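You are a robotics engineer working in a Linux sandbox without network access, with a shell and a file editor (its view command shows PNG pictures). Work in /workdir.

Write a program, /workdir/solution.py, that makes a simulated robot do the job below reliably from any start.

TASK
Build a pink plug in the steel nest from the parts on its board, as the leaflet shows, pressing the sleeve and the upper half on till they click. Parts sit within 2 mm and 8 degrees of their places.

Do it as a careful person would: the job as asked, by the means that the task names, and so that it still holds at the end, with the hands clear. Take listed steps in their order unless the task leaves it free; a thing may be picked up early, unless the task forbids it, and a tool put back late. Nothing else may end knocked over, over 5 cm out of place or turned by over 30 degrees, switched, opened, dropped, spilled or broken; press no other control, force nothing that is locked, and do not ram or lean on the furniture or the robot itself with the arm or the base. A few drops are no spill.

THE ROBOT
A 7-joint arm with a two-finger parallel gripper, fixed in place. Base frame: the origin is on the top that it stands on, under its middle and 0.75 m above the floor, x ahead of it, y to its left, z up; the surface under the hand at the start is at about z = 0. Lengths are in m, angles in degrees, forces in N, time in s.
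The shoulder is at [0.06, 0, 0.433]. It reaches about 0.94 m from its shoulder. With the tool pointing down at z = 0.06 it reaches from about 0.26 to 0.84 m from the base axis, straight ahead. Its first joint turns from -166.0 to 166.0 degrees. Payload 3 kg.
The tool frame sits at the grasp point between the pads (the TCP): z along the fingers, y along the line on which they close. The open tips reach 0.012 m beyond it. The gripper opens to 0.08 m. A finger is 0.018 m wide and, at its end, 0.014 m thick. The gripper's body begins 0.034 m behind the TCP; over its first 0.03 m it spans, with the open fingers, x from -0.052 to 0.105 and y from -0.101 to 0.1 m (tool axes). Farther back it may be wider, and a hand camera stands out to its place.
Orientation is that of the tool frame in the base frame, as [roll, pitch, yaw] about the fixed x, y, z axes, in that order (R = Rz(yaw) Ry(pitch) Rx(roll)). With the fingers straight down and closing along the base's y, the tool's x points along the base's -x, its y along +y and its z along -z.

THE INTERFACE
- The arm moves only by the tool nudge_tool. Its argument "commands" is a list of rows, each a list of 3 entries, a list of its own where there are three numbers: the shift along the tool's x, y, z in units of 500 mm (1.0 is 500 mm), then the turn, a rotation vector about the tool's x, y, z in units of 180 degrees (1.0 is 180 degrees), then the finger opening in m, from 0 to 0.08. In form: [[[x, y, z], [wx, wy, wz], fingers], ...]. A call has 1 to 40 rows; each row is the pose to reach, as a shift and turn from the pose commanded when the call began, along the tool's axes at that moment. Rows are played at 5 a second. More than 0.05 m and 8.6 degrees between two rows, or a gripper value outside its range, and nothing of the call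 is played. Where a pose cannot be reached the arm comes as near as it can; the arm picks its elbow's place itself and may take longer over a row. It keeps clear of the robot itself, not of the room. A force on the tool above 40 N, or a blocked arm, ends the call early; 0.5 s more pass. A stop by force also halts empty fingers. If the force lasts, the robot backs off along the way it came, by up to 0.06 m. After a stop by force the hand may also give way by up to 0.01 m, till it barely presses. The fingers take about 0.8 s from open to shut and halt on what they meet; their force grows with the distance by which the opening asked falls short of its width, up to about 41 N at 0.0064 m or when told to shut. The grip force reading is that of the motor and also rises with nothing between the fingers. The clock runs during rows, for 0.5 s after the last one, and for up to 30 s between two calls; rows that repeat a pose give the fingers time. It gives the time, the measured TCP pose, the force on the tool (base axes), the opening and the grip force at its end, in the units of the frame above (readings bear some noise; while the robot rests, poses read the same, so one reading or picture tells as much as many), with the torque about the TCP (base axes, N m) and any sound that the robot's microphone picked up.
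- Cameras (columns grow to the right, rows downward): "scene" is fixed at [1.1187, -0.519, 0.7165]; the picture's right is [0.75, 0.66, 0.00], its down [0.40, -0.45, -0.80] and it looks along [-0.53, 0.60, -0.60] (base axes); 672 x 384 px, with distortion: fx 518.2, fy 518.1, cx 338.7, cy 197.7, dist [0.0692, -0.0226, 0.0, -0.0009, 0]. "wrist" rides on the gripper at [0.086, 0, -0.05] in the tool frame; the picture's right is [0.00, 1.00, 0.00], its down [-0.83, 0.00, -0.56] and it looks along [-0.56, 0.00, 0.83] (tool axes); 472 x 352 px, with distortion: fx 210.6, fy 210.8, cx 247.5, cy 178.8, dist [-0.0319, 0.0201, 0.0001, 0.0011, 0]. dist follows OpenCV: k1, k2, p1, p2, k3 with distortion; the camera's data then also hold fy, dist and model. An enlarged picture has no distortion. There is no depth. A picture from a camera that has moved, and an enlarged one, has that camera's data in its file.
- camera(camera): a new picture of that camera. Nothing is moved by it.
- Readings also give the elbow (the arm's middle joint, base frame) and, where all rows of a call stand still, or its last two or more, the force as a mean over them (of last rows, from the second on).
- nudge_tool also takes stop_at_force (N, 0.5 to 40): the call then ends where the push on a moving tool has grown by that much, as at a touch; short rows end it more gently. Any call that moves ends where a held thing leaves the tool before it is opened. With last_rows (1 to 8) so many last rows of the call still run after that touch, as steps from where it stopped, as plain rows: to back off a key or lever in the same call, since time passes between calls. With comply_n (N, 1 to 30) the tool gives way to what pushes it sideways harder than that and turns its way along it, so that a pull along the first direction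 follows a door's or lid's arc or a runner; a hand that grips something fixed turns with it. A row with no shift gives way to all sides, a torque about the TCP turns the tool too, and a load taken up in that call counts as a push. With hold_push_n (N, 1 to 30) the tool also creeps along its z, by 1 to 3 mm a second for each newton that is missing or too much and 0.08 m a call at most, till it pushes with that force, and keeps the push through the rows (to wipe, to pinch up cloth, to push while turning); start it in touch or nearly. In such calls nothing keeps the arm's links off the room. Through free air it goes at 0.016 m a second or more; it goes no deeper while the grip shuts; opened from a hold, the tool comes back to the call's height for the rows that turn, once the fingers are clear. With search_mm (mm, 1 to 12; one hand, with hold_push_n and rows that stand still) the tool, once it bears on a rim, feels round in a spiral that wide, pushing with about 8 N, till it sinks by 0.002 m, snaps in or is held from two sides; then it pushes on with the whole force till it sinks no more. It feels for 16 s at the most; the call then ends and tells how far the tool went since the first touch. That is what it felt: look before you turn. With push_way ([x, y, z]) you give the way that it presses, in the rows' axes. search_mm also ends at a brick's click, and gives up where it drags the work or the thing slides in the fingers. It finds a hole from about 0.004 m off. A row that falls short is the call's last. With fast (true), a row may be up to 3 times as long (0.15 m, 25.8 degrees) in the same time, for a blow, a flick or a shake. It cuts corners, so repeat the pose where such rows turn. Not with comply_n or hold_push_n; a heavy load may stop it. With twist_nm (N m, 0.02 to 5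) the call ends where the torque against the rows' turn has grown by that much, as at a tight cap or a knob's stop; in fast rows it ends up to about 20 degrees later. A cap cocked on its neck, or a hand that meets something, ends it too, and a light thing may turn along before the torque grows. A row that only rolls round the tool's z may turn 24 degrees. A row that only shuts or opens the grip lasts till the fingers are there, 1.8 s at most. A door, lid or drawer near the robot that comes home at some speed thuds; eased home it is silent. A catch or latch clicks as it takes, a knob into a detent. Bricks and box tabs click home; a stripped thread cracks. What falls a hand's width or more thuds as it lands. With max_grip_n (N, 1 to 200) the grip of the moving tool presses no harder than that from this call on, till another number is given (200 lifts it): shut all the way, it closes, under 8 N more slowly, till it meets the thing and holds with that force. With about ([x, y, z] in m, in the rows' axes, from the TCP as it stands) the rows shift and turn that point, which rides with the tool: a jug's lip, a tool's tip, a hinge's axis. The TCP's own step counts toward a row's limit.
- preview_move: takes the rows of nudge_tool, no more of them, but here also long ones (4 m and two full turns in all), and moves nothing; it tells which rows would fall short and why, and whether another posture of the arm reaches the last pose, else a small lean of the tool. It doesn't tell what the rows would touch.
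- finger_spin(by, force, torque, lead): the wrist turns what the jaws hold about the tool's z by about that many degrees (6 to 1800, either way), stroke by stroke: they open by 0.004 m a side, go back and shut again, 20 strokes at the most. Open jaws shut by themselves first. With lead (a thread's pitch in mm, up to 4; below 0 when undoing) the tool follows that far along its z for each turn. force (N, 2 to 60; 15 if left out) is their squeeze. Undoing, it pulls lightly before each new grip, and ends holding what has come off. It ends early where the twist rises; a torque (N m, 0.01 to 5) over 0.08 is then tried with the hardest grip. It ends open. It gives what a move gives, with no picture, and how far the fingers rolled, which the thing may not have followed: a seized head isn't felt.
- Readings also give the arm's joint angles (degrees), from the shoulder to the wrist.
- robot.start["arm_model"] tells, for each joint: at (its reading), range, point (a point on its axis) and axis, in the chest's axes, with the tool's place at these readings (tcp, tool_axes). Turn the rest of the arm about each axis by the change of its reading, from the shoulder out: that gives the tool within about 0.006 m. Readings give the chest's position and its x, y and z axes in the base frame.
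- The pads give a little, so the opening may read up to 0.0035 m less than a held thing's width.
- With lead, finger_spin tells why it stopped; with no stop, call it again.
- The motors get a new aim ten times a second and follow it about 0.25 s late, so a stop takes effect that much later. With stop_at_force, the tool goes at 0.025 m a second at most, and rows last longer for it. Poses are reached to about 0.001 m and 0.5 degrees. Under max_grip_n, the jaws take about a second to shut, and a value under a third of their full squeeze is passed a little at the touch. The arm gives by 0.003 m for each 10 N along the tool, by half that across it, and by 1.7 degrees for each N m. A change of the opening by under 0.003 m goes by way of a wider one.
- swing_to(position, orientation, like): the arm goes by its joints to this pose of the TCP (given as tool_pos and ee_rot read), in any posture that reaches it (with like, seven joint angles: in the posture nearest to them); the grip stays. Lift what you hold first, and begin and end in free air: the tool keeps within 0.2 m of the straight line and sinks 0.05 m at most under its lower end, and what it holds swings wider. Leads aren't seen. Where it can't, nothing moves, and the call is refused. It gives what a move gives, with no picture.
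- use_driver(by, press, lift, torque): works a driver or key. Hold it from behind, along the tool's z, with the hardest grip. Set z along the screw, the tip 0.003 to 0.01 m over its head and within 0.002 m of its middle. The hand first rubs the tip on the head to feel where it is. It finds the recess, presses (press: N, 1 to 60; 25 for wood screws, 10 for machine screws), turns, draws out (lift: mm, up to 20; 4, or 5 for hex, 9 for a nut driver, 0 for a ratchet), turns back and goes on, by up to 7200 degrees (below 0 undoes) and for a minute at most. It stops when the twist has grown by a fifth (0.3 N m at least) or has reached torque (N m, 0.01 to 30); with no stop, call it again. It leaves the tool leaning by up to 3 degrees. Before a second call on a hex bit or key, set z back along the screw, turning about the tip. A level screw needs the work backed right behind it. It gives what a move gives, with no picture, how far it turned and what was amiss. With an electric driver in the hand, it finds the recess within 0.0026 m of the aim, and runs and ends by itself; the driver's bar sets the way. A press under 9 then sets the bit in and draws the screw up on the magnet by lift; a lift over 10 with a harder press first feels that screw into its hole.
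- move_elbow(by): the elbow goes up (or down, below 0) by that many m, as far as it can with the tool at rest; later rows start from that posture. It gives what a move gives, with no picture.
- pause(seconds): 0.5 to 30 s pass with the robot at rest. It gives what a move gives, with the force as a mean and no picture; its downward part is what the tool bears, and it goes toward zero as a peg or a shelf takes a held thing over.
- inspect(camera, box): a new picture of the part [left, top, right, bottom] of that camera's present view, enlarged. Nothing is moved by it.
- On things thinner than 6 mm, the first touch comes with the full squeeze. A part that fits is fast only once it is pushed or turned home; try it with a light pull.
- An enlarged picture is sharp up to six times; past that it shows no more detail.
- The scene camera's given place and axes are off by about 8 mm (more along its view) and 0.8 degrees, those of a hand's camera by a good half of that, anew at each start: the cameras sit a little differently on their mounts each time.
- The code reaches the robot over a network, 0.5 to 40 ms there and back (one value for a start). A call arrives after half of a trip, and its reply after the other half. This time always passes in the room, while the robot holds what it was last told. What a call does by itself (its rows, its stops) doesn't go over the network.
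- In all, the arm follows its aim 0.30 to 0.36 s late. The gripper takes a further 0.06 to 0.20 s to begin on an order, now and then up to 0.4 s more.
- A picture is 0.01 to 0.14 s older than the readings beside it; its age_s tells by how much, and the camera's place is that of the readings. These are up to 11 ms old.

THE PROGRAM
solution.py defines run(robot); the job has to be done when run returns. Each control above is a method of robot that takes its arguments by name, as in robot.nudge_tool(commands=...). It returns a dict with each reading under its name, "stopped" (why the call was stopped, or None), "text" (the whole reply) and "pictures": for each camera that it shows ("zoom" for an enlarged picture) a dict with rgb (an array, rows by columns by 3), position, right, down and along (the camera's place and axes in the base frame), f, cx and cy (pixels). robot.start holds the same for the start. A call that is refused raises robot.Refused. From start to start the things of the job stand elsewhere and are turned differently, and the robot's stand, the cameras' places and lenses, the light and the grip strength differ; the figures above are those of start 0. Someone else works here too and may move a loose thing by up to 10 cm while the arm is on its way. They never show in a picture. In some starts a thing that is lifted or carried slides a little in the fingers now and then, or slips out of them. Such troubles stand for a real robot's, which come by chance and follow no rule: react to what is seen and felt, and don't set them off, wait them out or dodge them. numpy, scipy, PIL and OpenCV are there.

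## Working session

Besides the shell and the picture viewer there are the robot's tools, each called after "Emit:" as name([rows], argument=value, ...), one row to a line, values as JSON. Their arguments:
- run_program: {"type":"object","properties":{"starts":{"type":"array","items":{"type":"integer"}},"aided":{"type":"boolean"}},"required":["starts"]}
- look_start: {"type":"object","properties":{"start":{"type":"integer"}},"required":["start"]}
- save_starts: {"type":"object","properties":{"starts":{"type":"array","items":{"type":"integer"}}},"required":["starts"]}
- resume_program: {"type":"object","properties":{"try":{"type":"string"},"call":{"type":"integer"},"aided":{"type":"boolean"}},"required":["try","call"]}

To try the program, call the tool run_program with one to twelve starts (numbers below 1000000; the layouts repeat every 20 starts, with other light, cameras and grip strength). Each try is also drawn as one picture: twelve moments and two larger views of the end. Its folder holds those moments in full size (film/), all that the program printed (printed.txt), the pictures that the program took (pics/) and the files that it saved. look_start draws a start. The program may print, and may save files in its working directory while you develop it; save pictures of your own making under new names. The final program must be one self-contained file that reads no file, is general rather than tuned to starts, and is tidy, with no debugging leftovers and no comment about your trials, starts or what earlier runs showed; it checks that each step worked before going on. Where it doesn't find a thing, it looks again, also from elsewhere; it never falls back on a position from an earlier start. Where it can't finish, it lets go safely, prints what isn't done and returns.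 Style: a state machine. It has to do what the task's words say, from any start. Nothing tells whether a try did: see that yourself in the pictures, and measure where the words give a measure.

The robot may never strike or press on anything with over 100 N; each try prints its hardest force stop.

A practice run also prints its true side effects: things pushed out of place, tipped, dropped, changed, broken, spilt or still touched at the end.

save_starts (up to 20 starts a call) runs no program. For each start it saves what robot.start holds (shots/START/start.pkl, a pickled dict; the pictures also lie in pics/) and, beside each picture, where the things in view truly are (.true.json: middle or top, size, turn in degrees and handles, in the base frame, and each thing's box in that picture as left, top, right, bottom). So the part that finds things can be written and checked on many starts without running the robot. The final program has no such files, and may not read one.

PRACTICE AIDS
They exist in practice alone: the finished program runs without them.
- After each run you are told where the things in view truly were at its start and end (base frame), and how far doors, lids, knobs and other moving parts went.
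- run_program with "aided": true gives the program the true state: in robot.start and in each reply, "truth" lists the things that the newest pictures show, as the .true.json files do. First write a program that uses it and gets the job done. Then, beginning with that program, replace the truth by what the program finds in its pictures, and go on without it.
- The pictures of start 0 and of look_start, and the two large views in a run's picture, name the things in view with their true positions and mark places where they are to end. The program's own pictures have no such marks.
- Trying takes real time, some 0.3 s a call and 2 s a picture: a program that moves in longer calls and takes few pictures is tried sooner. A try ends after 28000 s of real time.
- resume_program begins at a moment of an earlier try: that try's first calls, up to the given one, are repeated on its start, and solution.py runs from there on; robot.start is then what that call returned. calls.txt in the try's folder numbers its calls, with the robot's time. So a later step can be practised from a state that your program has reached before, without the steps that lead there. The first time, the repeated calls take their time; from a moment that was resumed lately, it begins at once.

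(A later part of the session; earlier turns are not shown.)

```bash
cd /workdir && cat src/f_job.py
```

```text
# ---------------------------------------------------------------- the job, as a state machine

LOWER_SEAT = flat(0, -1.52, 22.0)
LOOKOUT = pose((440, 0, 380), (0, 25, 0)) @ FLIP     # from here the hand camera overlooks the table
TRAVEL = 42.0       # the hand and its load travel at least this high over the board
GLIMPSED = 0.45     # the share of its edges that a partly covered or shaded thing must show
LEVEL, LOOSE = (2, 2, 0.5, 0.2, 0.2, 3), (1, 1, 1, 2, 2, 2)     # slacks of guesses
STILL, FLUSH, ROCKING = (1, 1, 0.3, 0.3, 0.3, 2), (1, 1, 0, 0, 0, 2), (1, 1, 0.3, 0.5, 3, 2)
TILES = [np.array(tile) for tile in product((0, -120, 120, -230), (0, -130, 130))]
NO_MATCH = Match(0, None, 0)
MAX_TROUBLES, MAX_GRASPS = 10, 14      # for each part
MAX_SPOTS = 10      # so many spots are examined in one round of a search
MAX_TIME = 1800     # after so many seconds a step that fails is not tried again


class Job:
    """Each state is a method that returns the name of the next state."""

    def __init__(self, robot):
        self.robot, self.arm = robot, Arm(robot)
        self.parts = kit()
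        self.lower = self.part = self.parts[0]
        self.nest = self.seat_seen = None
        self.surveyed = False

    # ------------------------------------------------------------ what is known

    def things(self):
        """The shapes on the table, but for the part in work, with their poses."""
        return [(BOARD, self.nest), (NEST, self.nest)] + [(p.shape, p.T) for p in self.parts if p is not self.part]

    def relief(self, margin):
        return Relief(self.nest, self.things(), margin)

    def seat(self):
        return (self.nest @ LOWER_SEAT if self.part is self.lower else self.lower.T) @ self.part.seat

    def near_seat(self, distance, angle):
        return alike(self.seat(), self.part.T, distance, angle)

    def on_nest(self, T):
        return np.linalg.norm((T - self.nest)[:2, 3]) < 55

    def turn_to(self, part):
        """Makes this the part in work. Each part keeps what was last heard of it."""
        self.part.clicked = self.arm.clicked
        self.part, self.arm.clicked = part, part.clicked

    def base(self):
        """The shape that the part is lined up with, and its pose."""
        return (NEST, self.nest) if self.part.shape in (LOWER, UPPER) else (LOWER, self.lower.T)

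    def hiders(self, view, shape, T):
        """What may stand between the camera and a shape with this pose."""
        near = [(other, P) for other, P in self.things()
                if other is BOARD or (other is not shape or shape is PIN) and np.linalg.norm((P - T)[:2, 3]) < 75]
        if self.part.held is not None:
            near.append((self.part.shape, view.tool(self.arm.M) @ self.part.held))
        return near + self.arm.fingers(view)

    # ------------------------------------------------------------ seeing

    def see(self, view, shape, T, slack, reach=0.0, more_hiders=()):
        """The pose of a thing that lies within reach of T, and its support."""
        M = self.arm.M
        sighting = Sighting(view, shape, Guess(T, slack), hiders=self.hiders(view, shape, T) + list(more_hiders))
        if reach:
            trials = [turned(T, (0, 0, yaw), shape.middle) for yaw in range(-9, 10, 3)]
            best, = best_of(slide(sighting, M, trials, pose(move(T, shape.middle)), reach, 0.4))
            sighting.guess = Guess(best, slack)
        fit([sighting], Guess(M))
        return sighting.guess.T, sighting.support(M)

    def see_nest(self, T):
        """The pose of the nest, if it lies near T and either way round, and its support."""
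        arm = self.arm
        trials = [T @ flat(yaw=yaw + half) for yaw in range(-10, 11, 2) for half in (0, 180)]
        T, = best_of(slide(Sighting(arm.look(T[:3, 3], 110), NEST, None), arm.M, trials, T @ flat(z=14), 50, 1.0))
        sighting = Sighting(arm.look(T[:3, 3], 80), NEST, Guess(T, (5, 5, 3, 0.2, 0.2, 3)))
        fit([sighting], Guess(arm.M), (2, 1, 0.5))
        return sighting.guess.T, sighting.support(arm.M)

    def see_nest_near(self, view, T, heights):
        """The pose of the nest in a close view. Its distance is the least sure, so several are tried."""
        M, hiders, centre = self.arm.M, self.arm.fingers(view), (0, 0, 25)
        trials = [T @ flat(0, 0, z, yaw) for yaw in (-1.5, 0, 1.5) for z in heights]
        T, = best_of(slide(Sighting(view, NEST, None, hiders=hiders), M, trials, T @ pose(centre), 16, 0.5))
        sight = unit(move(T, centre) - view.camera(M)[:3, 3])
        guesses = [Guess(pose(shift * sight) @ T, (4, 4, 4, 0.3, 0.3, 1)) for shift in range(-4, 5, 2)]
        sightings = [Sighting(view, NEST, guess, hiders=hiders) for guess in guesses]
        for sighting in sightings:
            fit([sighting], Guess(M), (0.5, 0.3, 0.15))
        return max(sightings, key=lambda s: s.support(M)).guess.T

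    def see_fingers(self):
        """Makes a first estimate of how the hand camera sits, from where it shows the fingers."""
        arm = self.arm
        pair = Shape([move(F, piece) for F in finger_poses(arm.gap) for piece in FINGER.pieces])
        sighting = Sighting(arm.look(arm.T[:3, 3], 28), pair, Guess(np.eye(4)), True)
        plane = facing_camera(pair.middle)
        trials = [pose(depth * plane[:3, 2]) for depth in range(-18, 19, 3)]
        shift, = best_of(slide(sighting, arm.M, trials, plane, 14, 0.3))
        arm.mount.T = inv(MOUNT) @ inv(shift) @ MOUNT @ arm.M
        fit([sighting], arm.mount, (1.2, 0.8, 0.5, 0.3, 0.15))
        return sighting

    def see_part(self, radius, reach):
        """Measures anew where the part lies, and tells whether it is there."""
        part = self.part
        view = self.arm.look(move(part.T, part.shape.middle), radius)
        T, support = self.see(view, part.shape, part.T, LEVEL if part.at_home else LOOSE, reach)
        if support > SEEN:
            part.T = T
        return support > SEEN

    def see_held(self, view):
        """Measures anew how the part sits in the fingers, in which it may have slid."""
        arm, part = self.arm, self.part
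        self.check_grip()
        hiders = arm.fingers(view) + [(NEST, self.nest)]
        sightings = [Sighting(view, part.shape, Guess(part.held, (0.7, 0.7, 0.7, 2, 2, 2)), True, hiders)]
        middle = move(part.held, part.shape.middle)
        trials = [turned(part.held, (0, lean, 0), part.shape.middle) for lean in range(-24, 25, 6)]
        for T in best_of(slide(sightings[0], arm.M, trials, facing_camera(middle), 7, 0.3), 2):
            sightings.append(Sighting(view, part.shape, Guess(T, (3, 3, 3, 5, 5, 5)), True, hiders))
        for sighting in sightings:
            fit([sighting], Guess(arm.M))
        supports = [s.support(arm.M) + 0.05 * (s is sightings[0]) for s in sightings]
        if max(supports) < SEEN:
            raise Trouble("it is not seen between the fingers")
        part.held = part.righted(sightings[np.argmax(supports)].guess.T, (0, 0, -1))

    def holds(self):
        return self.part.held is not None and abs(self.arm.gap - self.part.hold.width) < 3

    def check_grip(self):
        if not self.holds():
            raise Trouble("the fingers do not hold it")

    def sits(self):
        """Looks whether the part is on its seat, in doubt from two more sides."""
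        part, seat = self.part, self.seat()
        shape, place = self.base()
        for side in (0, -40, 40):
            if side:
                self.look_from(seat[:3, 3], (0, side, 55))
            view = self.arm.look(move(seat, part.shape.middle), 32)
            expected = self.see(view, shape, place, STILL, 3, [(part.shape, seat)])[0] @ inv(place) @ seat
            T, support = self.see(view, part.shape, expected, ROCKING, 2)
            part.T = seat @ inv(expected) @ T
            if support > SEEN and self.near_seat(*part.play):
                return True
        return False

    def follow_lower(self):
        """Measures anew where the lower half lies in the nest, which leaves it some play."""
        view = self.arm.look(self.lower.T[:3, 3], 40)
        nest, nest_support = self.see(view, NEST, self.nest, STILL, 3)
        T, support = self.see(view, LOWER, nest @ LOWER_SEAT, FLUSH, 2)
        if min(nest_support, support) > SEEN:
            shift = self.nest @ inv(nest) @ T @ inv(self.lower.T)
            for part in self.parts:
                part.T = shift @ part.T if part.seated else part.T

    def yellow_things(self):
        return [(TAG, self.nest)] + [(p.shape, p.T) for p in self.parts if p.core and p is not self.part]

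    def spots(self, tile):
        """Where on this tile of the table something like the part shows, the likeliest first."""
        arm, part = self.arm, self.part
        view = arm.look(tile[:3, 3], 100)
        if part.core:
            found = yellow_spots(view, arm.M, self.yellow_things(), tile, 80)
        else:
            trials = lying(part.rests, part.shape.middle, tile[:3, 3])
            found = slide(Sighting(view, part.shape, None), arm.M, trials, tile, 75, 0.9)
            found = [(score, pose(move(T, part.shape.middle))) for score, T in found
                     if score > (0.2 if self.on_nest(T) else 0.28)]
        eye, relief = view.camera(arm.M)[:3, 3], self.relief(0)
        return [relief.landing(eye, T[:3, 3]) for T in best_of(found, 4, 12, 180)]

    def examine(self, spot):
        """Fits the part to pictures of the spot from three sides. Another part in its known place is no match,
        and beside the board, where other things may lie, only a sure one counts."""
        arm, part, views = self.arm, self.part, []
        for offset in ((80, 0, 80), (10, -60, 80), (10, 60, 80)):
            self.look_from(spot, offset)
            views.append(arm.look(spot, 40))
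        pivot, reach = part.shape.middle, 20
        if part.core:
            pivot, spot, reach = np.array(part.core), yellow_core(views, arm.M, self.yellow_things(), spot), 8
        match = identify(views, arm.M, part.shape, part.rests, pivot, spot, reach, self.things())
        middle = move(match.T, part.shape.middle)
        known = any(np.linalg.norm(middle - move(T, shape.middle)) < 4 for shape, T in self.things())
        beside = (np.abs(move(inv(self.nest), middle)) > BOARD.corners.max(0))[:2].any()
        return NO_MATCH if known or beside and match.support < SURE else match

    def comb(self, tiles, offset):
        """The best match of the part on these tiles of the table, each looked at from this offset."""
        best, tried = NO_MATCH, []
        for x, y in tiles:
            tile = self.nest @ flat(x, y, 6)
            self.look_from(tile[:3, 3], offset)
            for spot in self.spots(tile):
                if all(np.linalg.norm(spot - other) > 10 for other in tried):
                    tried.append(spot)
                    best = max(best, self.examine(spot), key=score_of)
                if best.support > SURE or len(tried) == MAX_SPOTS:
                    return best
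        return best

    # ------------------------------------------------------------ moving

    def over(self, tool):
        """The pose straight above, at the height for travel."""
        points = hand_points(self.arm.opening)
        if self.part.held is not None:
            points = np.vstack([points, move(self.part.held, self.part.shape.corners)])
        return raised(tool, max(0.0, TRAVEL - move(inv(self.nest) @ tool, points)[:, 2].min()))

    def way_over(self, tool):
        """The waypoints to the place over the pose. The hand turns only upright and well clear of the leaflet."""
        way = [self.over(self.arm.aim), self.over(tool)]
        if angle_of(inv(way[0]) @ way[1]) > 15:
            backs = [pose(self.nest[:3, 0] * min(0, TURN_END - (inv(self.nest) @ T)[0, 3])) for T in way]
            way[1:1] = [self.over(back @ flat(*T[:3, 3], yaw_of(T @ FLIP)) @ FLIP) for back, T in zip(backs, way)]
        return way

    def gets_to(self, tool, *onward, spare=1):
        """Tells whether the arm gets down to the pose, with some reach to spare, and on from there."""
        harder = [strained(T, spare) for T in (self.over(tool), raised(tool, -3))]
        return self.arm.reaches(*self.way_over(tool), *harder, tool, *onward)

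    def rise(self):
        arm = self.arm
        arm.go(raised(arm.aim, 8), step=4)
        arm.go(self.over(arm.aim))
        arm.untwist()

    def look_from(self, spot, offset):
        """Takes the hand to this offset from the spot, or as near to there as it can and may go."""
        x, y = move(inv(self.nest), spot)[:2] + offset[:2]
        for shift in range(0, 200, 30):
            tool = self.nest @ flat(min(x + shift, 115), np.clip(y, -90, 90), offset[2]) @ FLIP
            if self.gets_to(tool, spare=2):
                self.arm.go(*self.way_over(tool))
                return self.arm.untwist()

    def let_go(self):
        self.part.T = self.arm.T @ self.part.held
        self.arm.grip(self.part.hold.width + 6)
        self.part.held = None
        self.rise()

    def press(self, limit):
        """Presses down in steps, till it clicks or the force has reached the limit."""
        arm, clicked = self.arm, self.arm.clicked
        for _ in range(int(limit / 2.5) + 3):
            if arm.clicked > clicked or arm.force[2] > limit:
                break
            arm.play([raised(arm.aim, -1)] * 3, give=30)

    def tried(self, tool):
        """What a pose of the tool costs for having been used in vain."""
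        return 10 * sum(alike(tool, T, 10, 6) for T in self.part.misses)

    def choose_grasp(self):
        """The best grasp within reach, if there is one. Room and reach to spare are given up last."""
        part, seat = self.part, self.seat()
        for margin, spare in ((1.0, 1), (1.0, 0), (0.3, 0)):
            found, out_of_reach = grasps(part, part.T, seat, self.relief(margin), self.relief(0.5)), []
            for grasp in sorted(found, key=lambda g: g.cost + self.tried(g.tool)):
                if not any(alike(grasp.tool, T, 30, 6) for T in out_of_reach):
                    last = seat @ inv(part.T) @ grasp.tool
                    onward = [self.over(grasp.tool), self.over(last), last] if grasp.direct else []
                    if self.gets_to(grasp.tool, *onward, spare=spare):
                        return grasp
                    out_of_reach.append(grasp.tool)
        return None

    def places(self):
        stands = [other.home for other in self.parts if other.shape is self.part.shape and not other.at_home]
        return places(self.part, stands, self.seat(), self.relief(3.0), self.relief(1.0), self.relief(0.5))

    def touch(self, tool):
        """Brings the shut fingers down on the part."""
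        arm = self.arm
        arm.grip(0)
        arm.go(*self.way_over(tool))
        arm.go(raised(tool, 4), step=10)
        arm.feel(raised(tool, -2), 0.6, 3)

    def fits_in(self):
        """Tells whether the part can go on its seat as it is held."""
        part, seat = self.part, self.seat()
        tool = seat @ inv(part.held)
        return insertable(part.held, part.hold, seat, self.relief(0.5)) and self.arm.reaches(*self.way_over(tool), tool)

    def height(self):
        """How high over its seat the held part is."""
        return (self.arm.T @ self.part.held - self.seat_seen)[2, 3]

    def goes_in(self):
        """Lowers the held part with a light push. Tells whether it has clicked or is deep enough to be let go."""
        arm, part = self.arm, self.part
        arm.feel(raised(arm.aim, -self.height() - 1.5), 0.6, 3)
        self.check_grip()
        if not arm.clicked:
            self.press(1.5)
            self.check_grip()
        deep = stand_off(part.held, part.hold, self.seat(), self.relief(0.5)) + part.slop
        return arm.clicked or self.height() < deep

    def onward(self):
        """The state to go on with. A part in the fingers gets a second try and a new grip by turns."""
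        if self.part.held is None:
            return "approach"
        return "carry" if self.part.troubles % 2 else "set_down"

    # ------------------------------------------------------------ states

    def survey(self):
        """Looks for the board from high up, in one direction after the other, and for the nest on it."""
        arm = self.arm
        arm.go(raised(arm.aim, max(0, 305 - arm.aim[2, 3])), give=0)
        ahead = np.clip(bearing(arm.aim), -55, 55)
        for direction in (ahead, 0, 55, -55):
            arm.go(flat(yaw=direction) @ LOOKOUT, give=0)
            view = View(self.robot.camera(camera="wrist")["pictures"]["wrist"])
            for board in best_of(board_candidates(view), 3, 60, 180):
                board, support = self.see_nest(board)
                above = board @ flat(0, 0, 296, 180 * (not -90 < heading(board @ FLIP) < 90)) @ FLIP
                if support > GLIMPSED and arm.reaches(above):
                    arm.go(above, give=0)
                    nest, support = self.see_nest(board)
                    if support > SEEN:
                        self.place_nest(nest)
                        return "calibrate"
        raise Trouble("the nest is not seen")

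    def place_nest(self, T):
        old, self.nest = self.nest, T
        for part in self.parts:
            part.T = T @ (part.home if old is None else inv(old) @ part.T)

    def calibrate(self):
        """Finds out how the hand camera sits, from its pictures of the fingers and of the nest from three sides."""
        arm = self.arm
        if self.part.held is None:
            arm.opening = 30.0
        nest = Guess(self.nest, (5, 5, 8, 0.2, 0.2, 3))
        above = flat(20, 0, 80) @ FLIP
        arm.go(nest.T @ above, give=0)
        sightings = [self.see_fingers()]
        for yaw in (0, -90, 90):
            tool = nest.T @ flat(yaw=yaw) @ above
            if yaw and not arm.reaches(tool):
                continue
            if yaw:
                arm.go(tool)
            view = arm.look(move(nest.T, (0, 0, 25)), 40)
            T = self.see_nest_near(view, nest.T, [0] if yaw else range(-18, 19, 3))
            nest.T = nest.T if yaw else T
            camera = view.given @ arm.M
            view.jitter.T = inv(camera) @ nest.T @ inv(T) @ camera
            sightings.append(Sighting(view, NEST, nest, hiders=arm.fingers(view)))
            nest.prior = flat(*nest.T[:3, 3], yaw_of(nest.T))
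            fit(sightings, arm.mount, (0.5, 0.3, 0.15), jitter=True)
        if min(s.support(arm.M) for s in sightings[1:]) < GLIMPSED:
            raise Trouble("the nest is not where it was seen")
        self.place_nest(nest.T)
        self.surveyed = True
        return self.onward()

    def approach(self):
        """Goes over the part and looks whether it is there."""
        grasp = self.part.at_home and self.choose_grasp()
        if not grasp:
            return "search"
        self.arm.opening = grasp.opening
        self.arm.go(*self.way_over(grasp.tool))
        return "grasp" if self.see_part(32, 8) else "search"

    def search(self):
        """Looks for the part where it was last, then all over the board and beside it, then from another side."""
        arm, part = self.arm, self.part
        arm.opening = 80.0
        self.look_from(self.nest[:3, 3], (60, 0, 150))
        nest, support = self.see(arm.look(self.nest[:3, 3], 70), NEST, self.nest, FLUSH, 6)
        self.surveyed = support > GLIMPSED
        if not self.surveyed:
            raise Trouble("the nest is not where it was seen")
        self.place_nest(nest)
        last = move(inv(self.nest) @ part.T, part.shape.middle)[:2]
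        for offset in ((30, 0, 190), (110, 70, 190)):
            best = self.comb([last] + sorted(TILES, key=lambda tile: np.linalg.norm(tile - last)), offset)
            if best.support > 0.5:
                part.T, part.at_home = part.righted(best.T, (0, 0, 1)), False
                if self.near_seat(3.5, 6) and not part.pushed:
                    return "push_home"
                return "grasp" if self.on_nest(part.T) else "review"
        raise Trouble("it is not found")

    def review(self):
        """Looks whether the parts put in before are still in place, and goes back to the first that is not."""
        last = self.part
        for part in self.parts[:self.parts.index(last)]:
            self.turn_to(part)
            self.look_from(self.seat()[:3, 3], (0, 0, 45))
            part.seated = self.sits()
            if not part.seated:
                raise Trouble("it is no longer in its place")
        self.turn_to(last)
        return "approach" if last.at_home else "grasp"

    def grasp(self):
        arm, part = self.arm, self.part
        part.grasps += 1
        if part.grasps > MAX_GRASPS:
            return "give_up"
        grasp = self.choose_grasp()
        if not grasp or abs(part.T[2, 1]) > 0.8 or len(part.misses) % 4 == 3:
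            return "drag"
        held = inv(grasp.tool) @ part.T
        part.misses += (grasp.tool,)
        arm.opening = grasp.opening
        arm.go(*self.way_over(grasp.tool))
        arm.go(raised(grasp.tool, 10), step=10)
        if not self.see_part(26, 3) and part.at_home:
            raise Trouble("it is no longer there")
        tool = part.T @ inv(held)
        arm.go(raised(tool, 9), step=4)
        arm.feel(tool, 1.0, 3)
        if (arm.T - tool)[2, 3] > 2.5:
            raise Trouble("a finger met something")
        if grasp.direct:
            arm.settle(tool, (0.7, 0.7, 0.35))
        arm.grip(0, max_grip_n=part.grip)
        part.held, part.hold = inv(arm.T) @ part.T, grasp.hold
        part.held[1, 3] -= move(part.held, grasp.hold.centre)[1]
        part.at_home = part.pushed = False
        self.check_grip()
        part.misses = ()
        arm.clicked &= part.clicks and self.near_seat(5, 25)
        if arm.clicked:
            self.let_go()
            return "check"
        self.rise()
        return "carry"

    def drag(self):
        """Pulls a part that cannot be gripped where it lies to a more open place, or over if it stands on end."""
        arm, part = self.arm, self.part
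        found = drags(part, self.seat(), self.relief(1.0), self.relief(0))
        for _, start, end in sorted(found, key=lambda f: f[0] + self.tried(f[2])):
            if self.gets_to(start, end, spare=0):
                part.misses += (end,)
                self.touch(start)
                self.press(3)
                arm.go(end @ inv(start) @ arm.aim, step=2)
                part.T, part.pushed = end @ inv(start) @ part.T, False
                self.rise()
                return "search"
        raise Trouble("the hand cannot get at it")

    def carry(self):
        """Takes the part over its seat, if it is held so that it can go in."""
        arm, part, seat = self.arm, self.part, self.seat()
        self.see_held(arm.look(move(arm.T @ part.held, part.shape.middle), 26))
        if not self.fits_in():
            return "set_down"
        arm.go(*self.way_over(seat @ inv(part.held)))
        self.check_grip()
        shape, place = self.base()
        view = arm.look(move(place, (0, 0, shape.corners[:, 2].max())), 40)
        found, support = self.see(view, shape, place, LEVEL, 5)
        if support < GLIMPSED:
            self.surveyed = self.see(view, NEST, self.nest, LEVEL, 5)[1] > GLIMPSED
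            raise Trouble("its seat is not seen")
        self.seat_seen = found @ inv(place) @ seat
        return "align"

    def set_down(self):
        """Lays the part on its stand or on the board, so that it can be taken anew."""
        arm, part = self.arm, self.part
        for tool, anew in self.places():
            if any(self.gets_to(T) for T in anew) and self.gets_to(tool):
                arm.go(*self.way_over(tool))
                self.check_grip()
                arm.go(raised(tool, 8), step=10)
                arm.feel(raised(tool, -0.7), 0.6, 3)
                self.let_go()
                return "search"
        raise Trouble("there is no place to lay it")

    def align(self):
        """Lines the part up over its seat, by pictures that show both."""
        arm, part = self.arm, self.part
        shape, place = self.base()
        seat_on_base, planned = inv(place) @ self.seat(), part.held
        arm.go(raised(self.seat_seen, part.lift) @ inv(part.held), step=6)
        for _ in range(5):
            view = arm.look(move(arm.T @ part.held, part.shape.middle) - (0, 0, part.lift / 2), 26 + part.lift / 3)
            self.see_held(view)
            if angle_of(inv(planned) @ part.held) > 3 and not self.fits_in():
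                return "set_down"
            found, support = self.see(view, shape, self.seat_seen @ inv(seat_on_base), (1, 1, 0.2, 0, 0, 1))
            if support < GLIMPSED:
                raise Trouble("its seat is not seen")
            self.seat_seen = found @ seat_on_base
            step = inv(view.tool(arm.M)) @ raised(self.seat_seen, part.lift) @ inv(part.held)
            if (np.abs(step[:3, 3]) < part.slack).all() and angle_of(step) < 0.8:
                break
            arm.settle(arm.T @ step, part.slack)
        return "insert"

    def insert(self):
        """Puts the part in. Where it bears on an edge, it is lifted a little and tried again next to there."""
        arm, part = self.arm, self.part
        lowest, tries = np.inf, []
        while not self.goes_in():
            if self.height() < lowest - 1:
                lowest = self.height()
                tries = [arm.T @ part.held @ change @ inv(part.held) for change in part.tries]
            if not tries:
                raise Trouble("it does not go in")
            arm.go(raised(arm.aim, 3.5), step=3)
            arm.settle(raised(tries.pop(0), 3), part.slack)
        self.let_go()
        return "push_home" if part.shape is UPPER else "check"

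    def push_home(self):
        """Presses on the part with the shut fingers."""
        arm, part = self.arm, self.part
        self.touch(on_top(part, part.shape.middle, yaw_of(arm.aim @ FLIP)))
        self.press(min(10, part.force) if arm.clicked else part.force)
        part.pushed = True
        self.rise()
        arm.grip(36)
        return "check"

    def check(self):
        """Makes sure that the part sits in its place, and goes on to the next."""
        part = self.part
        part.seated = self.sits() and (self.arm.clicked or not part.clicks)
        if not part.seated:
            raise Trouble("it does not sit in its place")
        self.turn_to(next((other for other in self.parts if not other.seated), part))
        if self.part.seated:
            return "leave"
        self.follow_lower()
        return "review" if part.troubles and self.part.at_home else "approach"

    def recover(self):
        """Rises clear after a step that failed, and goes on from what the fingers hold."""
        arm, part = self.arm, self.part
        part.troubles += 1
        if part.troubles > MAX_TROUBLES or arm.time > MAX_TIME:
            return "give_up"
        if self.nest is None:
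            return "survey"
        if part.held is not None and not self.holds():
            part.T, part.held = pose(((part.T + arm.T) / 2)[:3, 3]), None
            arm.opening = min(80.0, arm.gap + 6)
        self.rise()
        if abs(arm.joints[4]) > 90:
            self.look_from(self.nest[:3, 3], (0, 0, 110))
            arm.unwind()
        return self.onward() if self.surveyed else "survey"

    def give_up(self):
        """Tells what is not done, and lays down what the fingers hold."""
        arm = self.arm
        print("Not in place:", ", ".join(part.name for part in self.parts if not part.seated))
        if self.holds():
            free = (tool for tool, _ in self.places() if self.gets_to(tool))
            arm.go(*self.way_over(next(free, arm.aim)))
            arm.feel(raised(arm.aim, -TRAVEL - BOARD_THICK - 2), 1.5, 3)
            self.let_go()
        return "leave"

    def leave(self):
        self.arm.go(raised(self.arm.aim, 80), give=0)
        return None


def run(robot):
    job = Job(robot)
    state = "survey"
    while state:
        try:
            state = getattr(job, state)()
        except (Trouble, robot.Refused) as trouble:
            print(f"{job.part.name}, {state}: {trouble}")
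            state = None if state in ("give_up", "leave") else "recover"
```

```bash
cd /workdir && cat src/d_arm.py src/e_plan.py
```

```text
# ---------------------------------------------------------------- the arm and its hand camera

GIVE = 8    # near the work the tool yields to pushes of over so many newtons


class Trouble(Exception):
    """A step did not work."""


def bearing(T):
    return np.degrees(np.arctan2(T[1, 3], T[0, 3]))


def heading(T):
    """The hand's yaw against the direction from the robot to it, within the range that the wrist has."""
    return (yaw_of(T @ FLIP) - bearing(T) + 150) % 360 - 150


def between(start, ends, step):
    """Poses on the straight ways through the ends, near enough to each other to be rows."""
    poses = []
    for start, end in zip([start, *ends], ends):
        shift, turn = end[:3, 3] - start[:3, 3], rotvec_of(end @ inv(start))
        count = int(np.ceil(max(np.linalg.norm(shift) / step, np.linalg.norm(turn) / 8, 1)))
        poses += [pose(s * shift) @ turned(start, s * turn) for s in np.arange(1, count + 1) / count]
    return poses


def route(start, targets):
    """The targets, with a waypoint added where the wrist has to turn the long way round."""
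    poses = [start]
    for end in targets:
        turn = heading(end) - heading(poses[-1])
        if abs(turn) > 120 and angle_of(end @ inv(poses[-1])) > 10:
            poses.append(pose((end - poses[-1])[:3, 3] / 2) @ turned(poses[-1], (0, 0, turn / 2)))
        poses.append(end)
    return poses[1:]


def strained(tool, amount):
    """The pose nearer to the robot and leaning more, so that it is harder to reach."""
    inward = -8 * amount * unit(tool[:3, 3] * (1, 1, 0))
    return pose(inward) @ turned(tool, 12 * amount * np.cross((0, 0, -1), tool[:3, 2]))


class Joints:
    """The arm's model. It tells whether the wrist bends far enough for a pose, with the elbow up and without
    turning over; a preview also counts on postures that the arm does not get into."""

    def __init__(self, start):
        model = {name: np.array(values, float) for name, values in start["arm_model"].items()}
        self.chest = framed(*np.array(start["chest axes"])[::2], 1000 * np.array(start["chest position"]))
        self.tool = framed(*model["tool_axes"][::2], 1000 * model["tcp"])
        self.at, self.points, self.axes = model["at"], 1000 * model["point"], model["axis"]
        self.range = np.outer((360, 360, 10, 360, 88, 360, 360), (-1.0, 1.0))
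        self.range[5] = model["range"][5]

    def tool_at(self, angles):
        T = self.chest
        turns = Rotation.from_rotvec(self.axes * (angles - self.at)[:, None], degrees=True).as_matrix()
        for point, turn in zip(self.points, turns):
            T = T @ np.block([[turn, (point - turn @ point)[:, None]], [0, 0, 0, 1]])
        return T @ self.tool

    def reach(self, tool):
        def miss(angles):
            step = inv(tool) @ self.tool_at(angles)
            return np.r_[step[:3, 3], 3 * rotvec_of(step)]
        starts = [(bearing(tool), 30, 0, 150, 0, bend, -heading(tool)) for bend in (-15, 15)]
        return any(least_squares(miss, q, bounds=self.range.T, method="dogbox", max_nfev=20).cost < 1 for q in starts)


class Arm:
    """Moves the tool to poses in the base frame and takes enlarged pictures with the hand camera."""

    def __init__(self, robot):
        self.robot, self.model = robot, Joints(robot.start)
        self.lens = View(robot.start["pictures"]["wrist"])
        self.mount = Guess(np.eye(4), (5, 5, 8, 0.6, 0.6, 0.6))
        self.opening = 80.0
        self.offsets = []
        self.clicked = False
        self.read(robot.start)
        self.aim, self.doubt = self.T, 0.1

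    def read(self, reply):
        self.reading = pose(1000 * np.array(reply["tool_pos"]))
        self.reading[:3, :3] = Rotation.from_euler("xyz", reply["ee_rot"], degrees=True).as_matrix()
        self.gap = 1000 * reply["finger_gap"]
        self.force = np.array(reply.get("mean force", reply["ft_force"]))
        self.joints, self.time = reply["joint angles"], reply["t"]
        self.short = any(name.startswith("out of reach") for name in reply)
        for sound in re.findall("snap|click|pop", str(reply.get("heard"))):
            self.clicked = sound != "pop"

    @property
    def T(self):
        """The tool's pose, in the frame that the hand camera's places are given in."""
        return pose(np.mean(self.offsets[-12:], 0) if self.offsets else (0, 0, 0)) @ self.reading

    @property
    def M(self):
        """How the hand camera sits on its mount."""
        return self.mount.T

    def rows(self, poses):
        steps = [inv(self.aim) @ T for T in poses]
        return [[list(T[:3, 3] / 500), list(rotvec_of(T) / 180), self.opening / 1000] for T in steps]

    def reaches(self, *targets):
        """Tells whether the arm can go through the targets. A turn may go on past 180 degrees from row to row."""
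        if not all(self.model.reach(T) for T in targets[::-1]):
            return False
        rows = self.rows(route(self.aim, targets))
        for before, row in zip(rows, rows[1:]):
            other_way = list(row[1] - 2 * unit(np.array(row[1])))
            row[1] = min(row[1], other_way, key=lambda turn: np.linalg.norm(np.subtract(turn, before[1])))
        return not self.robot.preview_move(commands=rows).get("would fall short")

    def play(self, poses, give=GIVE, **options):
        """Plays rows and tells why they were stopped, if they were. With give, the tool yields to a harder push.
        The arm lands within a millimetre of its aim, so the aim is filtered from the readings."""
        if give:
            options["comply_n"] = give
        way = inv(self.aim) @ poses[-1]
        reply = self.robot.nudge_tool(commands=self.rows(poses), **options)
        self.read(reply)
        self.aim = poses[-1].copy()
        self.doubt += 1e-4 * (way[:3, 3] @ way[:3, 3] + angle_of(way) ** 2) + 0.003
        miss, stopped = inv(self.aim) @ self.T, reply["stopped"] or ""
        if stopped or self.short:
            self.aim, self.doubt = self.T, 0.3
        elif np.linalg.norm(self.force) < 1.5:
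            if np.linalg.norm(miss[:3, 3]) > (3 if give else 9):
                self.aim, self.doubt = self.T, 10.0
            else:
                gain = self.doubt / (self.doubt + (0.1 if give else 3.0))
                self.aim = self.aim @ pose(gain * miss[:3, 3], gain * rotvec_of(miss))
                self.doubt *= 1 - gain
        if "left the tool" in stopped and not self.opening:
            raise Trouble("it has slipped out of the fingers")
        return stopped

    def go(self, *targets, step=30.0, give=GIVE):
        """Moves through free air. Where its joints or its own body hold the arm up, it goes on in short rows,
        and at last without give, as it then keeps clear of itself."""
        way, halts = between(self.aim, route(self.aim, targets), step), 0
        while way:
            rows = way[:38]
            stopped = self.play(rows + rows[-1:] * 2, give if halts < 3 else 0)
            misses = [np.linalg.norm((T - self.T)[:3, 3]) + angle_of(inv(T) @ self.T) for T in rows]
            if halts < 5 and (re.search("robot's body|left the tool", stopped) if stopped else self.short):
                way = between(self.aim, way[min(np.argmin(misses) + 1, len(way) - 1):], 7)
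                halts += 3 if "body" in stopped else 1
            elif stopped or misses[-1] > 14:
                raise Trouble(stopped or "the arm fell short")
            else:
                way = way[38:]

    def feel(self, target, step, force):
        """Moves toward the target till the tool meets something."""
        self.play(between(self.aim, [target], step) + [target] * 2, stop_at_force=force)

    def settle(self, target, slack):
        """Comes down on the target again and again, till the tool rests within the slack along its own axes."""
        for attempt in range(10):
            hop = pose(move(flat(yaw=137 * attempt), (0.8, 0, 4)))
            way = [hop @ target, raised(target, 2), target] if attempt else [target, target]
            self.play(between(self.aim, way, 10) + [target])
            if (np.abs(inv(target) @ self.T)[:3, 3] < slack).all():
                break

    def untwist(self):
        """Lifts the elbow back over the hand if the forearm is twisted, as the wrist then runs into its ends."""
        if abs(self.joints[4]) > 25:
            self.read(self.robot.move_elbow(by=0.2))

    def unwind(self):
        """Swings the wrist back from its overturned posture, in which it cannot bend far."""
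        orientation = Rotation.from_matrix(self.reading[:3, :3]).as_euler("xyz", degrees=True)
        self.read(self.robot.swing_to(position=list(self.reading[:3, 3] / 1000), orientation=list(orientation),
                                      like=[*self.joints[:4], 0, -self.joints[5], -heading(self.reading)]))
        self.aim, self.doubt = self.T, 10.0

    def grip(self, opening, **options):
        self.opening = float(opening)
        self.play([self.aim] * 3, **options)

    def look(self, point, radius):
        """An enlarged picture of the ball with this radius round the point."""
        seen = move(inv(self.T @ MOUNT @ self.M), point)
        size = self.lens.size
        half = size / 2 * np.clip(2 * radius * self.lens.focal[0] / max(seen[2], 1) / size[1], 1 / 6, 0.98)
        middle = np.clip(self.lens.pixels(seen), half, size - half)
        box = [int(round(v)) for v in (*(middle - half), *(middle + half))]
        view = View(self.robot.inspect(camera="wrist", box=box)["pictures"]["zoom"])
        self.offsets.append((view.given @ inv(MOUNT))[:3, 3] - self.reading[:3, 3])
        return view

    def fingers(self, view):
        """The fingers as hiders in a view."""
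        return [(FINGER, view.tool(self.M) @ F) for F in finger_poses(self.gap)]
# ---------------------------------------------------------------- the parts and how to take hold of them

# The line in the part that the fingers close along, the point between them, the width there, how far the tips reach
# beyond that point, and how high over its seat the part may be let go (below 0: it cannot be put in so).
Hold = namedtuple("Hold", "axis centre width bite leeway", defaults=(0, -1))
Grasp = namedtuple("Grasp", "cost tool hold opening direct fall", defaults=(0,))

ACROSS, ALONG, UPRIGHT = np.eye(3)
LOWER_HOLDS = [Hold(ACROSS, (0, 4, RIM / 2), 27.3, 2.45, 2.0), Hold(ALONG, (0, 0, RIM / 2), 42.7, -1.0, 10.5)]
UPPER_HOLDS = [Hold(ACROSS, (0, 4, RIM / 2), 27.3, 2.45, 1.0), Hold(ALONG, (0, 0, RIM / 2), 42.7, -1.0, 2.5)]
PIN_HOLDS = [Hold(ALONG, (0, 0.2, 5.82), 29.0, 1.3, 2.3), Hold(ACROSS, (0, -10.3, 3.3), 5.8),
             Hold(UPRIGHT, (0, -10.3, 4.8), 9.6), Hold(UPRIGHT, (0, 2, 5.82), 6.4), Hold(UPRIGHT, (0, 11, 5.82), 6.4),
             Hold(ACROSS, (0, 11, 5.82), 1.3),
             *(Hold((x, 0, 0.855), (0, -10.3, 4.5), 10.5) for x in (0.518, -0.518))]
SLEEVE_HOLDS = [Hold(ALONG, (0, 0, 0), 23.0, -1.8, 2.0),
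                *(Hold((x, 0, z), (0, 0, 0), 9.8) for x, z in ring(1, 12)[[0, 1, -1]])]
SHIFTS = [flat(*xy) for xy in ((0.6, 0), (-0.6, 0), (0, -0.7), (0, 0.7), (1.2, 0), (-1.2, 0))]


def rolled(*angles, pitch=0):
    return [pose(rotvec=(pitch, 0, 0)) @ pose(rotvec=(0, angle, 0)) for angle in angles]


@dataclass(eq=False)
class Part:
    """A part of the plug, and how far the work on it has come."""

    name: str
    shape: Shape
    home: np.ndarray            # its place on the board, in the nest's frame
    seat: np.ndarray            # its place in the plug, in the lower half's frame
    rests: list                 # the ways in which it can lie, the right one first
    holds: list
    grip: float
    lift: float                 # how high over the seat it is lined up
    slack: tuple                # and how closely
    tries: list                 # how it is shifted or turned if it does not go in at once
    slop: float = 2.4           # how much higher than foreseen it may come to rest and yet be in
    core: tuple = None          # the middle of its body, if it is yellow
    force: float = 3            # the hardest press on it
    clicks: bool = False
    play: tuple = (1.4, 4)      # how far off its seat, and how much turned, it still sits in it
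    twins: tuple = (np.eye(4),)     # the turns that leave it the same
    T: np.ndarray = None        # its pose when last seen on the table
    held: np.ndarray = None     # its pose in the tool frame while the fingers hold it
    hold: Hold = None
    at_home: bool = True
    pushed: bool = False
    clicked: bool = False
    seated: bool = False
    troubles: int = 0
    grasps: int = 0
    misses: tuple = ()          # the tool's poses in the grasps that failed

    def righted(self, T, up):
        """Of the poses that are the same as T, the one whose z points most nearly that way."""
        return max((T @ twin for twin in self.twins), key=lambda P: P[:3, 2] @ up)

    def off_rest(self, T):
        """By how much the pose is tipped from the right way to lie."""
        return tilt_of(T @ inv(self.rests[0]))


def kit():
    """The parts in the leaflet's order."""
    pin_rests = rolled(0, 90, -90, pitch=-7) + rolled(180)
    pin_rests += [rest for pitch in (25, 55) for rest in rolled(0, 90, -90, 180, pitch=pitch)]
    sleeve_rests = [rest for pitch in (0, 40, -40, 90, -90) for rest in rolled(0, 45, pitch=pitch)]
    half_rests = rolled(0, 35, -35, 90, -90, 180)
    lower = Part("lower half", LOWER, flat(-115, -26.4, STAND_HIGH), np.eye(4), half_rests, LOWER_HOLDS,
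                 grip=20, lift=17, slack=(0.4, 0.4, 1.0), tries=SHIFTS)
    pins = [Part(f"{which} pin", PIN, flat(x, -34.9, STAND_HIGH), flat(side * POCKET_X, 22.2, 2.1), pin_rests,
                 PIN_HOLDS, grip=15, lift=lift, slack=(0.17, 0.4, 0.7), tries=[flat(0.4), flat(-0.4)] + SHIFTS[2:4],
                 slop=1.1, core=(0, -10.3, 4.5), play=(1.4, 12))
            for which, x, side, lift in (("first", 96, 1, 5), ("second", 138, -1, 6))]
    sleeve = Part("sleeve", SLEEVE, flat(115, 34.2, 14.75), flat(0, -28.8, RIM), sleeve_rests, SLEEVE_HOLDS,
                  grip=15, lift=7, slack=(0.4, 0.25, 0.7), tries=rolled(4, -4) + SHIFTS[2:4] + rolled(8, -8),
                  slop=-np.inf, core=(0, 0, 0), force=15, clicks=True, play=(2.5, 8), twins=rolled(0, 90, 180, 270))
    upper = Part("upper half", UPPER, flat(-115, 38.4, STAND_HIGH + RIM) @ FLIP, flat(0, 0, 2 * RIM) @ FLIP,
                 [rest @ FLIP for rest in half_rests], UPPER_HOLDS, grip=20, lift=8, slack=(0.3, 0.3, 0.7),
                 tries=SHIFTS, force=28, clicks=True, play=(2, 5))
    return [lower, *pins, sleeve, upper]


def grid(xs, ys, zs):
    return np.array(list(product(xs, ys, zs)), float)


FINGER_POINTS = np.vstack([FINGER.point[::3], grid(np.linspace(-4.5, 4.5, 6), np.linspace(0, 14.3, 9), [TIP])])
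BODY_POINTS = np.vstack([grid(np.linspace(-52, 105, 42), np.linspace(-101, 100, 52), [-34]),
                         grid([-52, 105], np.linspace(-101, 100, 26), np.linspace(-100, -40, 7)),
                         prism(ring(52), -270, -200)])
FAR_END = 195.0     # the leaflet stands beyond the board's far end; no part of the hand goes farther than this
OPEN_SPOT = (80, 12)    # where the board is the most open
MAX_FALL = 15.0     # a part is let go no higher than this over where it comes to lie
TURN_END = 35.0     # the hand is free to turn as far out as this


def hand_points(*gaps):
    return np.vstack([BODY_POINTS] + [move(F, FINGER_POINTS) for gap in gaps for F in finger_poses(gap)])


class Relief:
    """How high things stand on each spot of the board and round it."""

    CELL, HALF = 0.5, 360

    def __init__(self, board, things, margin):
        self.board, self.frame = board, inv(board)
        self.height = np.full((int(2 * self.HALF / self.CELL) + 1,) * 2, -BOARD_THICK, np.float32)
        pieces = [move(self.frame @ T, piece) for shape, T in things for piece in shape.pieces]
        for piece in sorted(pieces, key=lambda p: p[:, 2].max()):
            cv2.fillConvexPoly(self.height, cv2.convexHull(self.cells(piece)), float(piece[:, 2].max()))
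        size = 2 * int(margin / self.CELL) + 1
        self.height = cv2.dilate(self.height, np.ones((size, size), np.uint8))

    def cells(self, points):
        return np.round((np.clip(points[:, :2], -self.HALF, self.HALF) + self.HALF) / self.CELL).astype(np.int32)

    def gaps(self, T, points):
        """How far each point of something with this pose could go down."""
        points = move(self.frame @ T, points)
        cols, rows = self.cells(points).T
        return points[:, 2] - self.height[rows, cols]

    def landing(self, eye, point):
        """Where a small thing lies that shows on the line from the eye through the point."""
        line = point + np.outer(np.arange(-70, 40), unit(point - eye))
        return line[np.argmax(self.gaps(np.eye(4), line) < 4)]

    def overhang(self, tool):
        return move(self.frame @ tool, BODY_POINTS)[:, 0].max() - FAR_END

    def allows(self, tool):
        return self.overhang(tool) < 0 and -135 < heading(tool) < 195


def bite_of(held, hold):
    """How far the finger tips reach beyond the less well covered of the hold's two ends."""
    ends = move(held, np.array(hold.centre) + np.outer((1, -1), hold.axis) * hold.width / 2)
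    return np.min(np.interp(np.abs(ends[:, 0]), (4.5, 7.55, 8.8), (TIP, 10.95, 0)) - ends[:, 2])


def stand_off(held, hold, seat, relief):
    """How high over its seat the held part is when the fingers come to rest on something."""
    return max(0.0, -relief.gaps(seat @ inv(held), hand_points(hold.width, hold.width + 6)).min())


def insertable(held, hold, seat, relief, spare=0.0):
    """Tells whether a part can be put on its seat as it is held."""
    tool = seat @ inv(held)
    return (abs(held[1, :3] @ hold.axis) > 0.995 and tilt_of(tool @ FLIP) < 24 and relief.allows(tool)
            and stand_off(held, hold, seat, relief) + spare <= hold.leeway)


def hand_frames(part, T, hold):
    """Frames of the hand at the hold's centre, and what each costs for leaning or for closing askew."""
    axis, centre = T[:3, :3] @ hold.axis, move(T, hold.centre)
    slope = np.degrees(np.arcsin(min(1, abs(axis[2]))))
    if slope > 45:
        return
    for side, share in product((1, -1), (1, 0.6, 0) if slope > 2 else (1,)):
        y = unit(side * axis * (1, 1, share))
        z = unit(y[2] * y - (0, 0, 1))
        level = framed(np.cross(y, z), z, centre)
        down = (inv(level) @ T @ inv(part.home))[:3, 2] * -1
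        own = np.degrees(np.arctan2(down[0], down[2]))
        for lean in {*range(-30, 51, 10), float(np.clip(own, -20, 40))}:
            yield level @ rolled(lean)[0], abs(lean) / 20 + abs(lean - own) / 8 + slope * (1 - share) / 4


def eased(part, T, held, most):
    """The part's pose, tipped by up to so many degrees so that the hand that holds it leans less."""
    tool = T @ inv(held)
    lean = min(most, tilt_of(tool @ FLIP)) * unit(np.cross((0, 0, 1), tool[:3, 2]))
    return turned(T, lean, part.shape.middle)


def nearest_rest(part, held, *rolls):
    """Of the rests that are rolled so far from the right one, that in which the hand leans the least."""
    return min((part.rests[0] @ roll for roll in rolled(*rolls)), key=lambda T: tilt_of(T @ inv(held) @ FLIP))


def next_rest(part, T, held):
    """The rest that the part is to come to after it lay like T, and how far it may be tipped when it is let go.
    A part that is upside down is righted by way of its side."""
    if part.off_rest(T) > 135:
        return nearest_rest(part, held, 90, -90), 4
    return part.rests[0], 20


def fall(part, T, held):
    """How far the held part has to fall if it is let go so that it comes to its next rest."""
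    rest, tip = next_rest(part, T, held)
    P = eased(part, rest, held, tip)
    return max(0.0, move(P, part.shape.corners)[:, 2].min() - move(P @ inv(held), BODY_POINTS)[:, 2].min())


def grasps(part, T, seat, wide, tight):
    """The ways to take the part from where it lies, the best first."""
    found = []
    for rank, hold in enumerate(part.holds):
        hands = {spare: hand_points(hold.width, hold.width + spare) for spare in (10, 5)}
        for frame, cost in hand_frames(part, T, hold):
            if not wide.allows(frame):
                continue
            cost += abs(heading(frame) - 20) / 100 + 3 * rank + max(0, wide.overhang(frame) + 25) / 12
            for shift, spare in product((0, 4, -4), hands):
                extra = abs(shift) / 3 + (10 - spare) / 3
                tool = frame @ flat(shift, 0, hold.bite - TIP)
                if (not shift and insertable(inv(tool) @ T, hold, seat, tight, 0.4)
                        and wide.gaps(tool, hands[spare]).min() > 0.8):
                    found.append(Grasp(cost + extra, tool, hold, hold.width + spare, True))
                tool = frame @ flat(shift, 0, 3.5 - TIP)
                room = wide.gaps(tool, hands[spare]).min()
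                bite = bite_of(inv(raised(tool, max(0, -room))) @ T, hold)
                if bite > 0.2:
                    tool = raised(tool, max(0, np.clip(bite - 1.5, -0.7, 0.9) - room))
                    drop = fall(part, T, inv(tool) @ T)
                    extra += 20 - min(bite, 3) + min(drop, 40) / 2
                    found.append(Grasp(cost + extra, tool, hold, hold.width + spare, False, drop))
    return sorted(found, key=lambda g: g.cost)


def on_top(part, point, yaw):
    """The pose in which the shut fingers touch the part from above, over this point of it."""
    x, y, _ = move(part.T, point)
    return flat(x, y, move(part.T, part.shape.corners)[:, 2].max() + TIP, yaw) @ FLIP


def drags(part, seat, wide, tight):
    """Ways to pull the part to a more open place, as the first and last pose of the shut fingers on its top."""
    hand, points, own = hand_points(0), part.shape.point, Relief(wide.board, [(part.shape, part.T)], 0)
    tools = [on_top(part, point, yaw_of(wide.board) + yaw) @ flat(x, y)
             for point in (part.core or part.shape.middle, part.shape.middle + (0, 7, 0))
             for x, y in product((0, 4, -4), (0, 7, -7, 12, -12)) for yaw in (0, 30, -30, 60, -60, 90, -90)]
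    tools = [raised(T, -own.gaps(T, hand).min()) for T in tools if wide.allows(T)]
    found = []
    for way, length, turn in product(ring(1, 12), (10, 20, 30), (0,) if part.core else (0, 30, -30)):
        shifts = [flat(*way * length * s) @ turned(part.T, (0, 0, turn * s), part.shape.middle) @ inv(part.T)
                  for s in np.linspace(0, 1, length // 3 + 2)]
        tool = next((T for T in tools if all(wide.gaps(S @ T, hand).min() > 1.5 for S in shifts)
                     and wide.allows(shifts[-1] @ T)), None)
        if tool is not None:
            stuck = [np.mean(tight.gaps(S @ part.T, points) < -1.5) for S in shifts]
            end = raised(shifts[-1] @ part.T, -max(0, tight.gaps(shifts[-1] @ part.T, points).min()))
            choice = len(grasps(part, end, seat, wide, tight))
            spot = move(wide.frame @ end, part.shape.middle)[:2]
            far = np.linalg.norm(spot - OPEN_SPOT) + 10 * max(0, abs(spot[1]) - 52)
            found.append((length / 10 + 60 * (max(stuck) - stuck[0]) + far / 10 - 3 * np.log1p(choice),
                          tool, shifts[-1] @ tool))
    return found


def free_spots(shape, rest, relief, ys, yaws):
    """Poses in which the shape lies on the bare board, and what each costs for being out of the way."""
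    rest = flat(z=-move(rest, shape.corners)[:, 2].min()) @ rest
    apron = move(rest, shape.point[::4]) * (1, 1, 0)
    spots = [(abs(x) / 50 + (yaw != 0), relief.board @ flat(x, y, 0, yaw))
             for x, y, yaw in product(range(-140, 141, 10), ys, yaws)]
    return [(cost, spot @ rest) for cost, spot in spots if np.abs(relief.gaps(spot, apron)).max() < 0.5]


def places(part, stands, seat, roomy, wide, tight):
    """Poses of the hand in which the held part may be let go, each with the best poses to take it anew; the best
    first. A part that cannot be turned yet goes along the board's edge, where the hand has the most room to lean."""
    hand, found = hand_points(part.hold.width, part.hold.width + 6), []
    for P in (roomy.board @ stand for stand in stands):
        drop = max(0.0, 0.8 - roomy.gaps(P @ inv(part.held), hand).min())
        if drop < 1.5:
            found.append((drop, raised(P @ inv(part.held), drop), P))
    anywhere = (5, *next_rest(part, part.T, part.held), range(-60, 61, 10), range(0, 360, 45))
    at_edge = (60, nearest_rest(part, part.held, 0, 90, -90, 180), 20, (-60, 60), (90, -90))
    for base, rest, most, ys, yaws in (anywhere, at_edge):
        tips = (0, most / 2, most) if tilt_of(rest @ inv(part.held) @ FLIP) > 20 else (0,)
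        for (cost, P), tip in product(free_spots(part.shape, rest, roomy, ys, yaws), tips):
            tool = eased(part, P, part.held, tip) @ inv(part.held)
            drop = max(-roomy.gaps(tool @ part.held, part.shape.corners).min(), 0.8 - roomy.gaps(tool, hand).min())
            if drop < MAX_FALL + 5:
                found.append((base + cost + drop + tip / 2, raised(tool, drop), P))
    lay_right = part.off_rest(part.T) < 20
    for _, tool, P in sorted(found, key=score_of):
        if tilt_of(tool @ FLIP) < 72 and roomy.allows(tool):
            anew = grasps(part, P, seat, wide, tight)
            yield tool, [g.tool for g in anew if (g.direct and g.cost < 5 if lay_right else g.fall < MAX_FALL)][:2]
```

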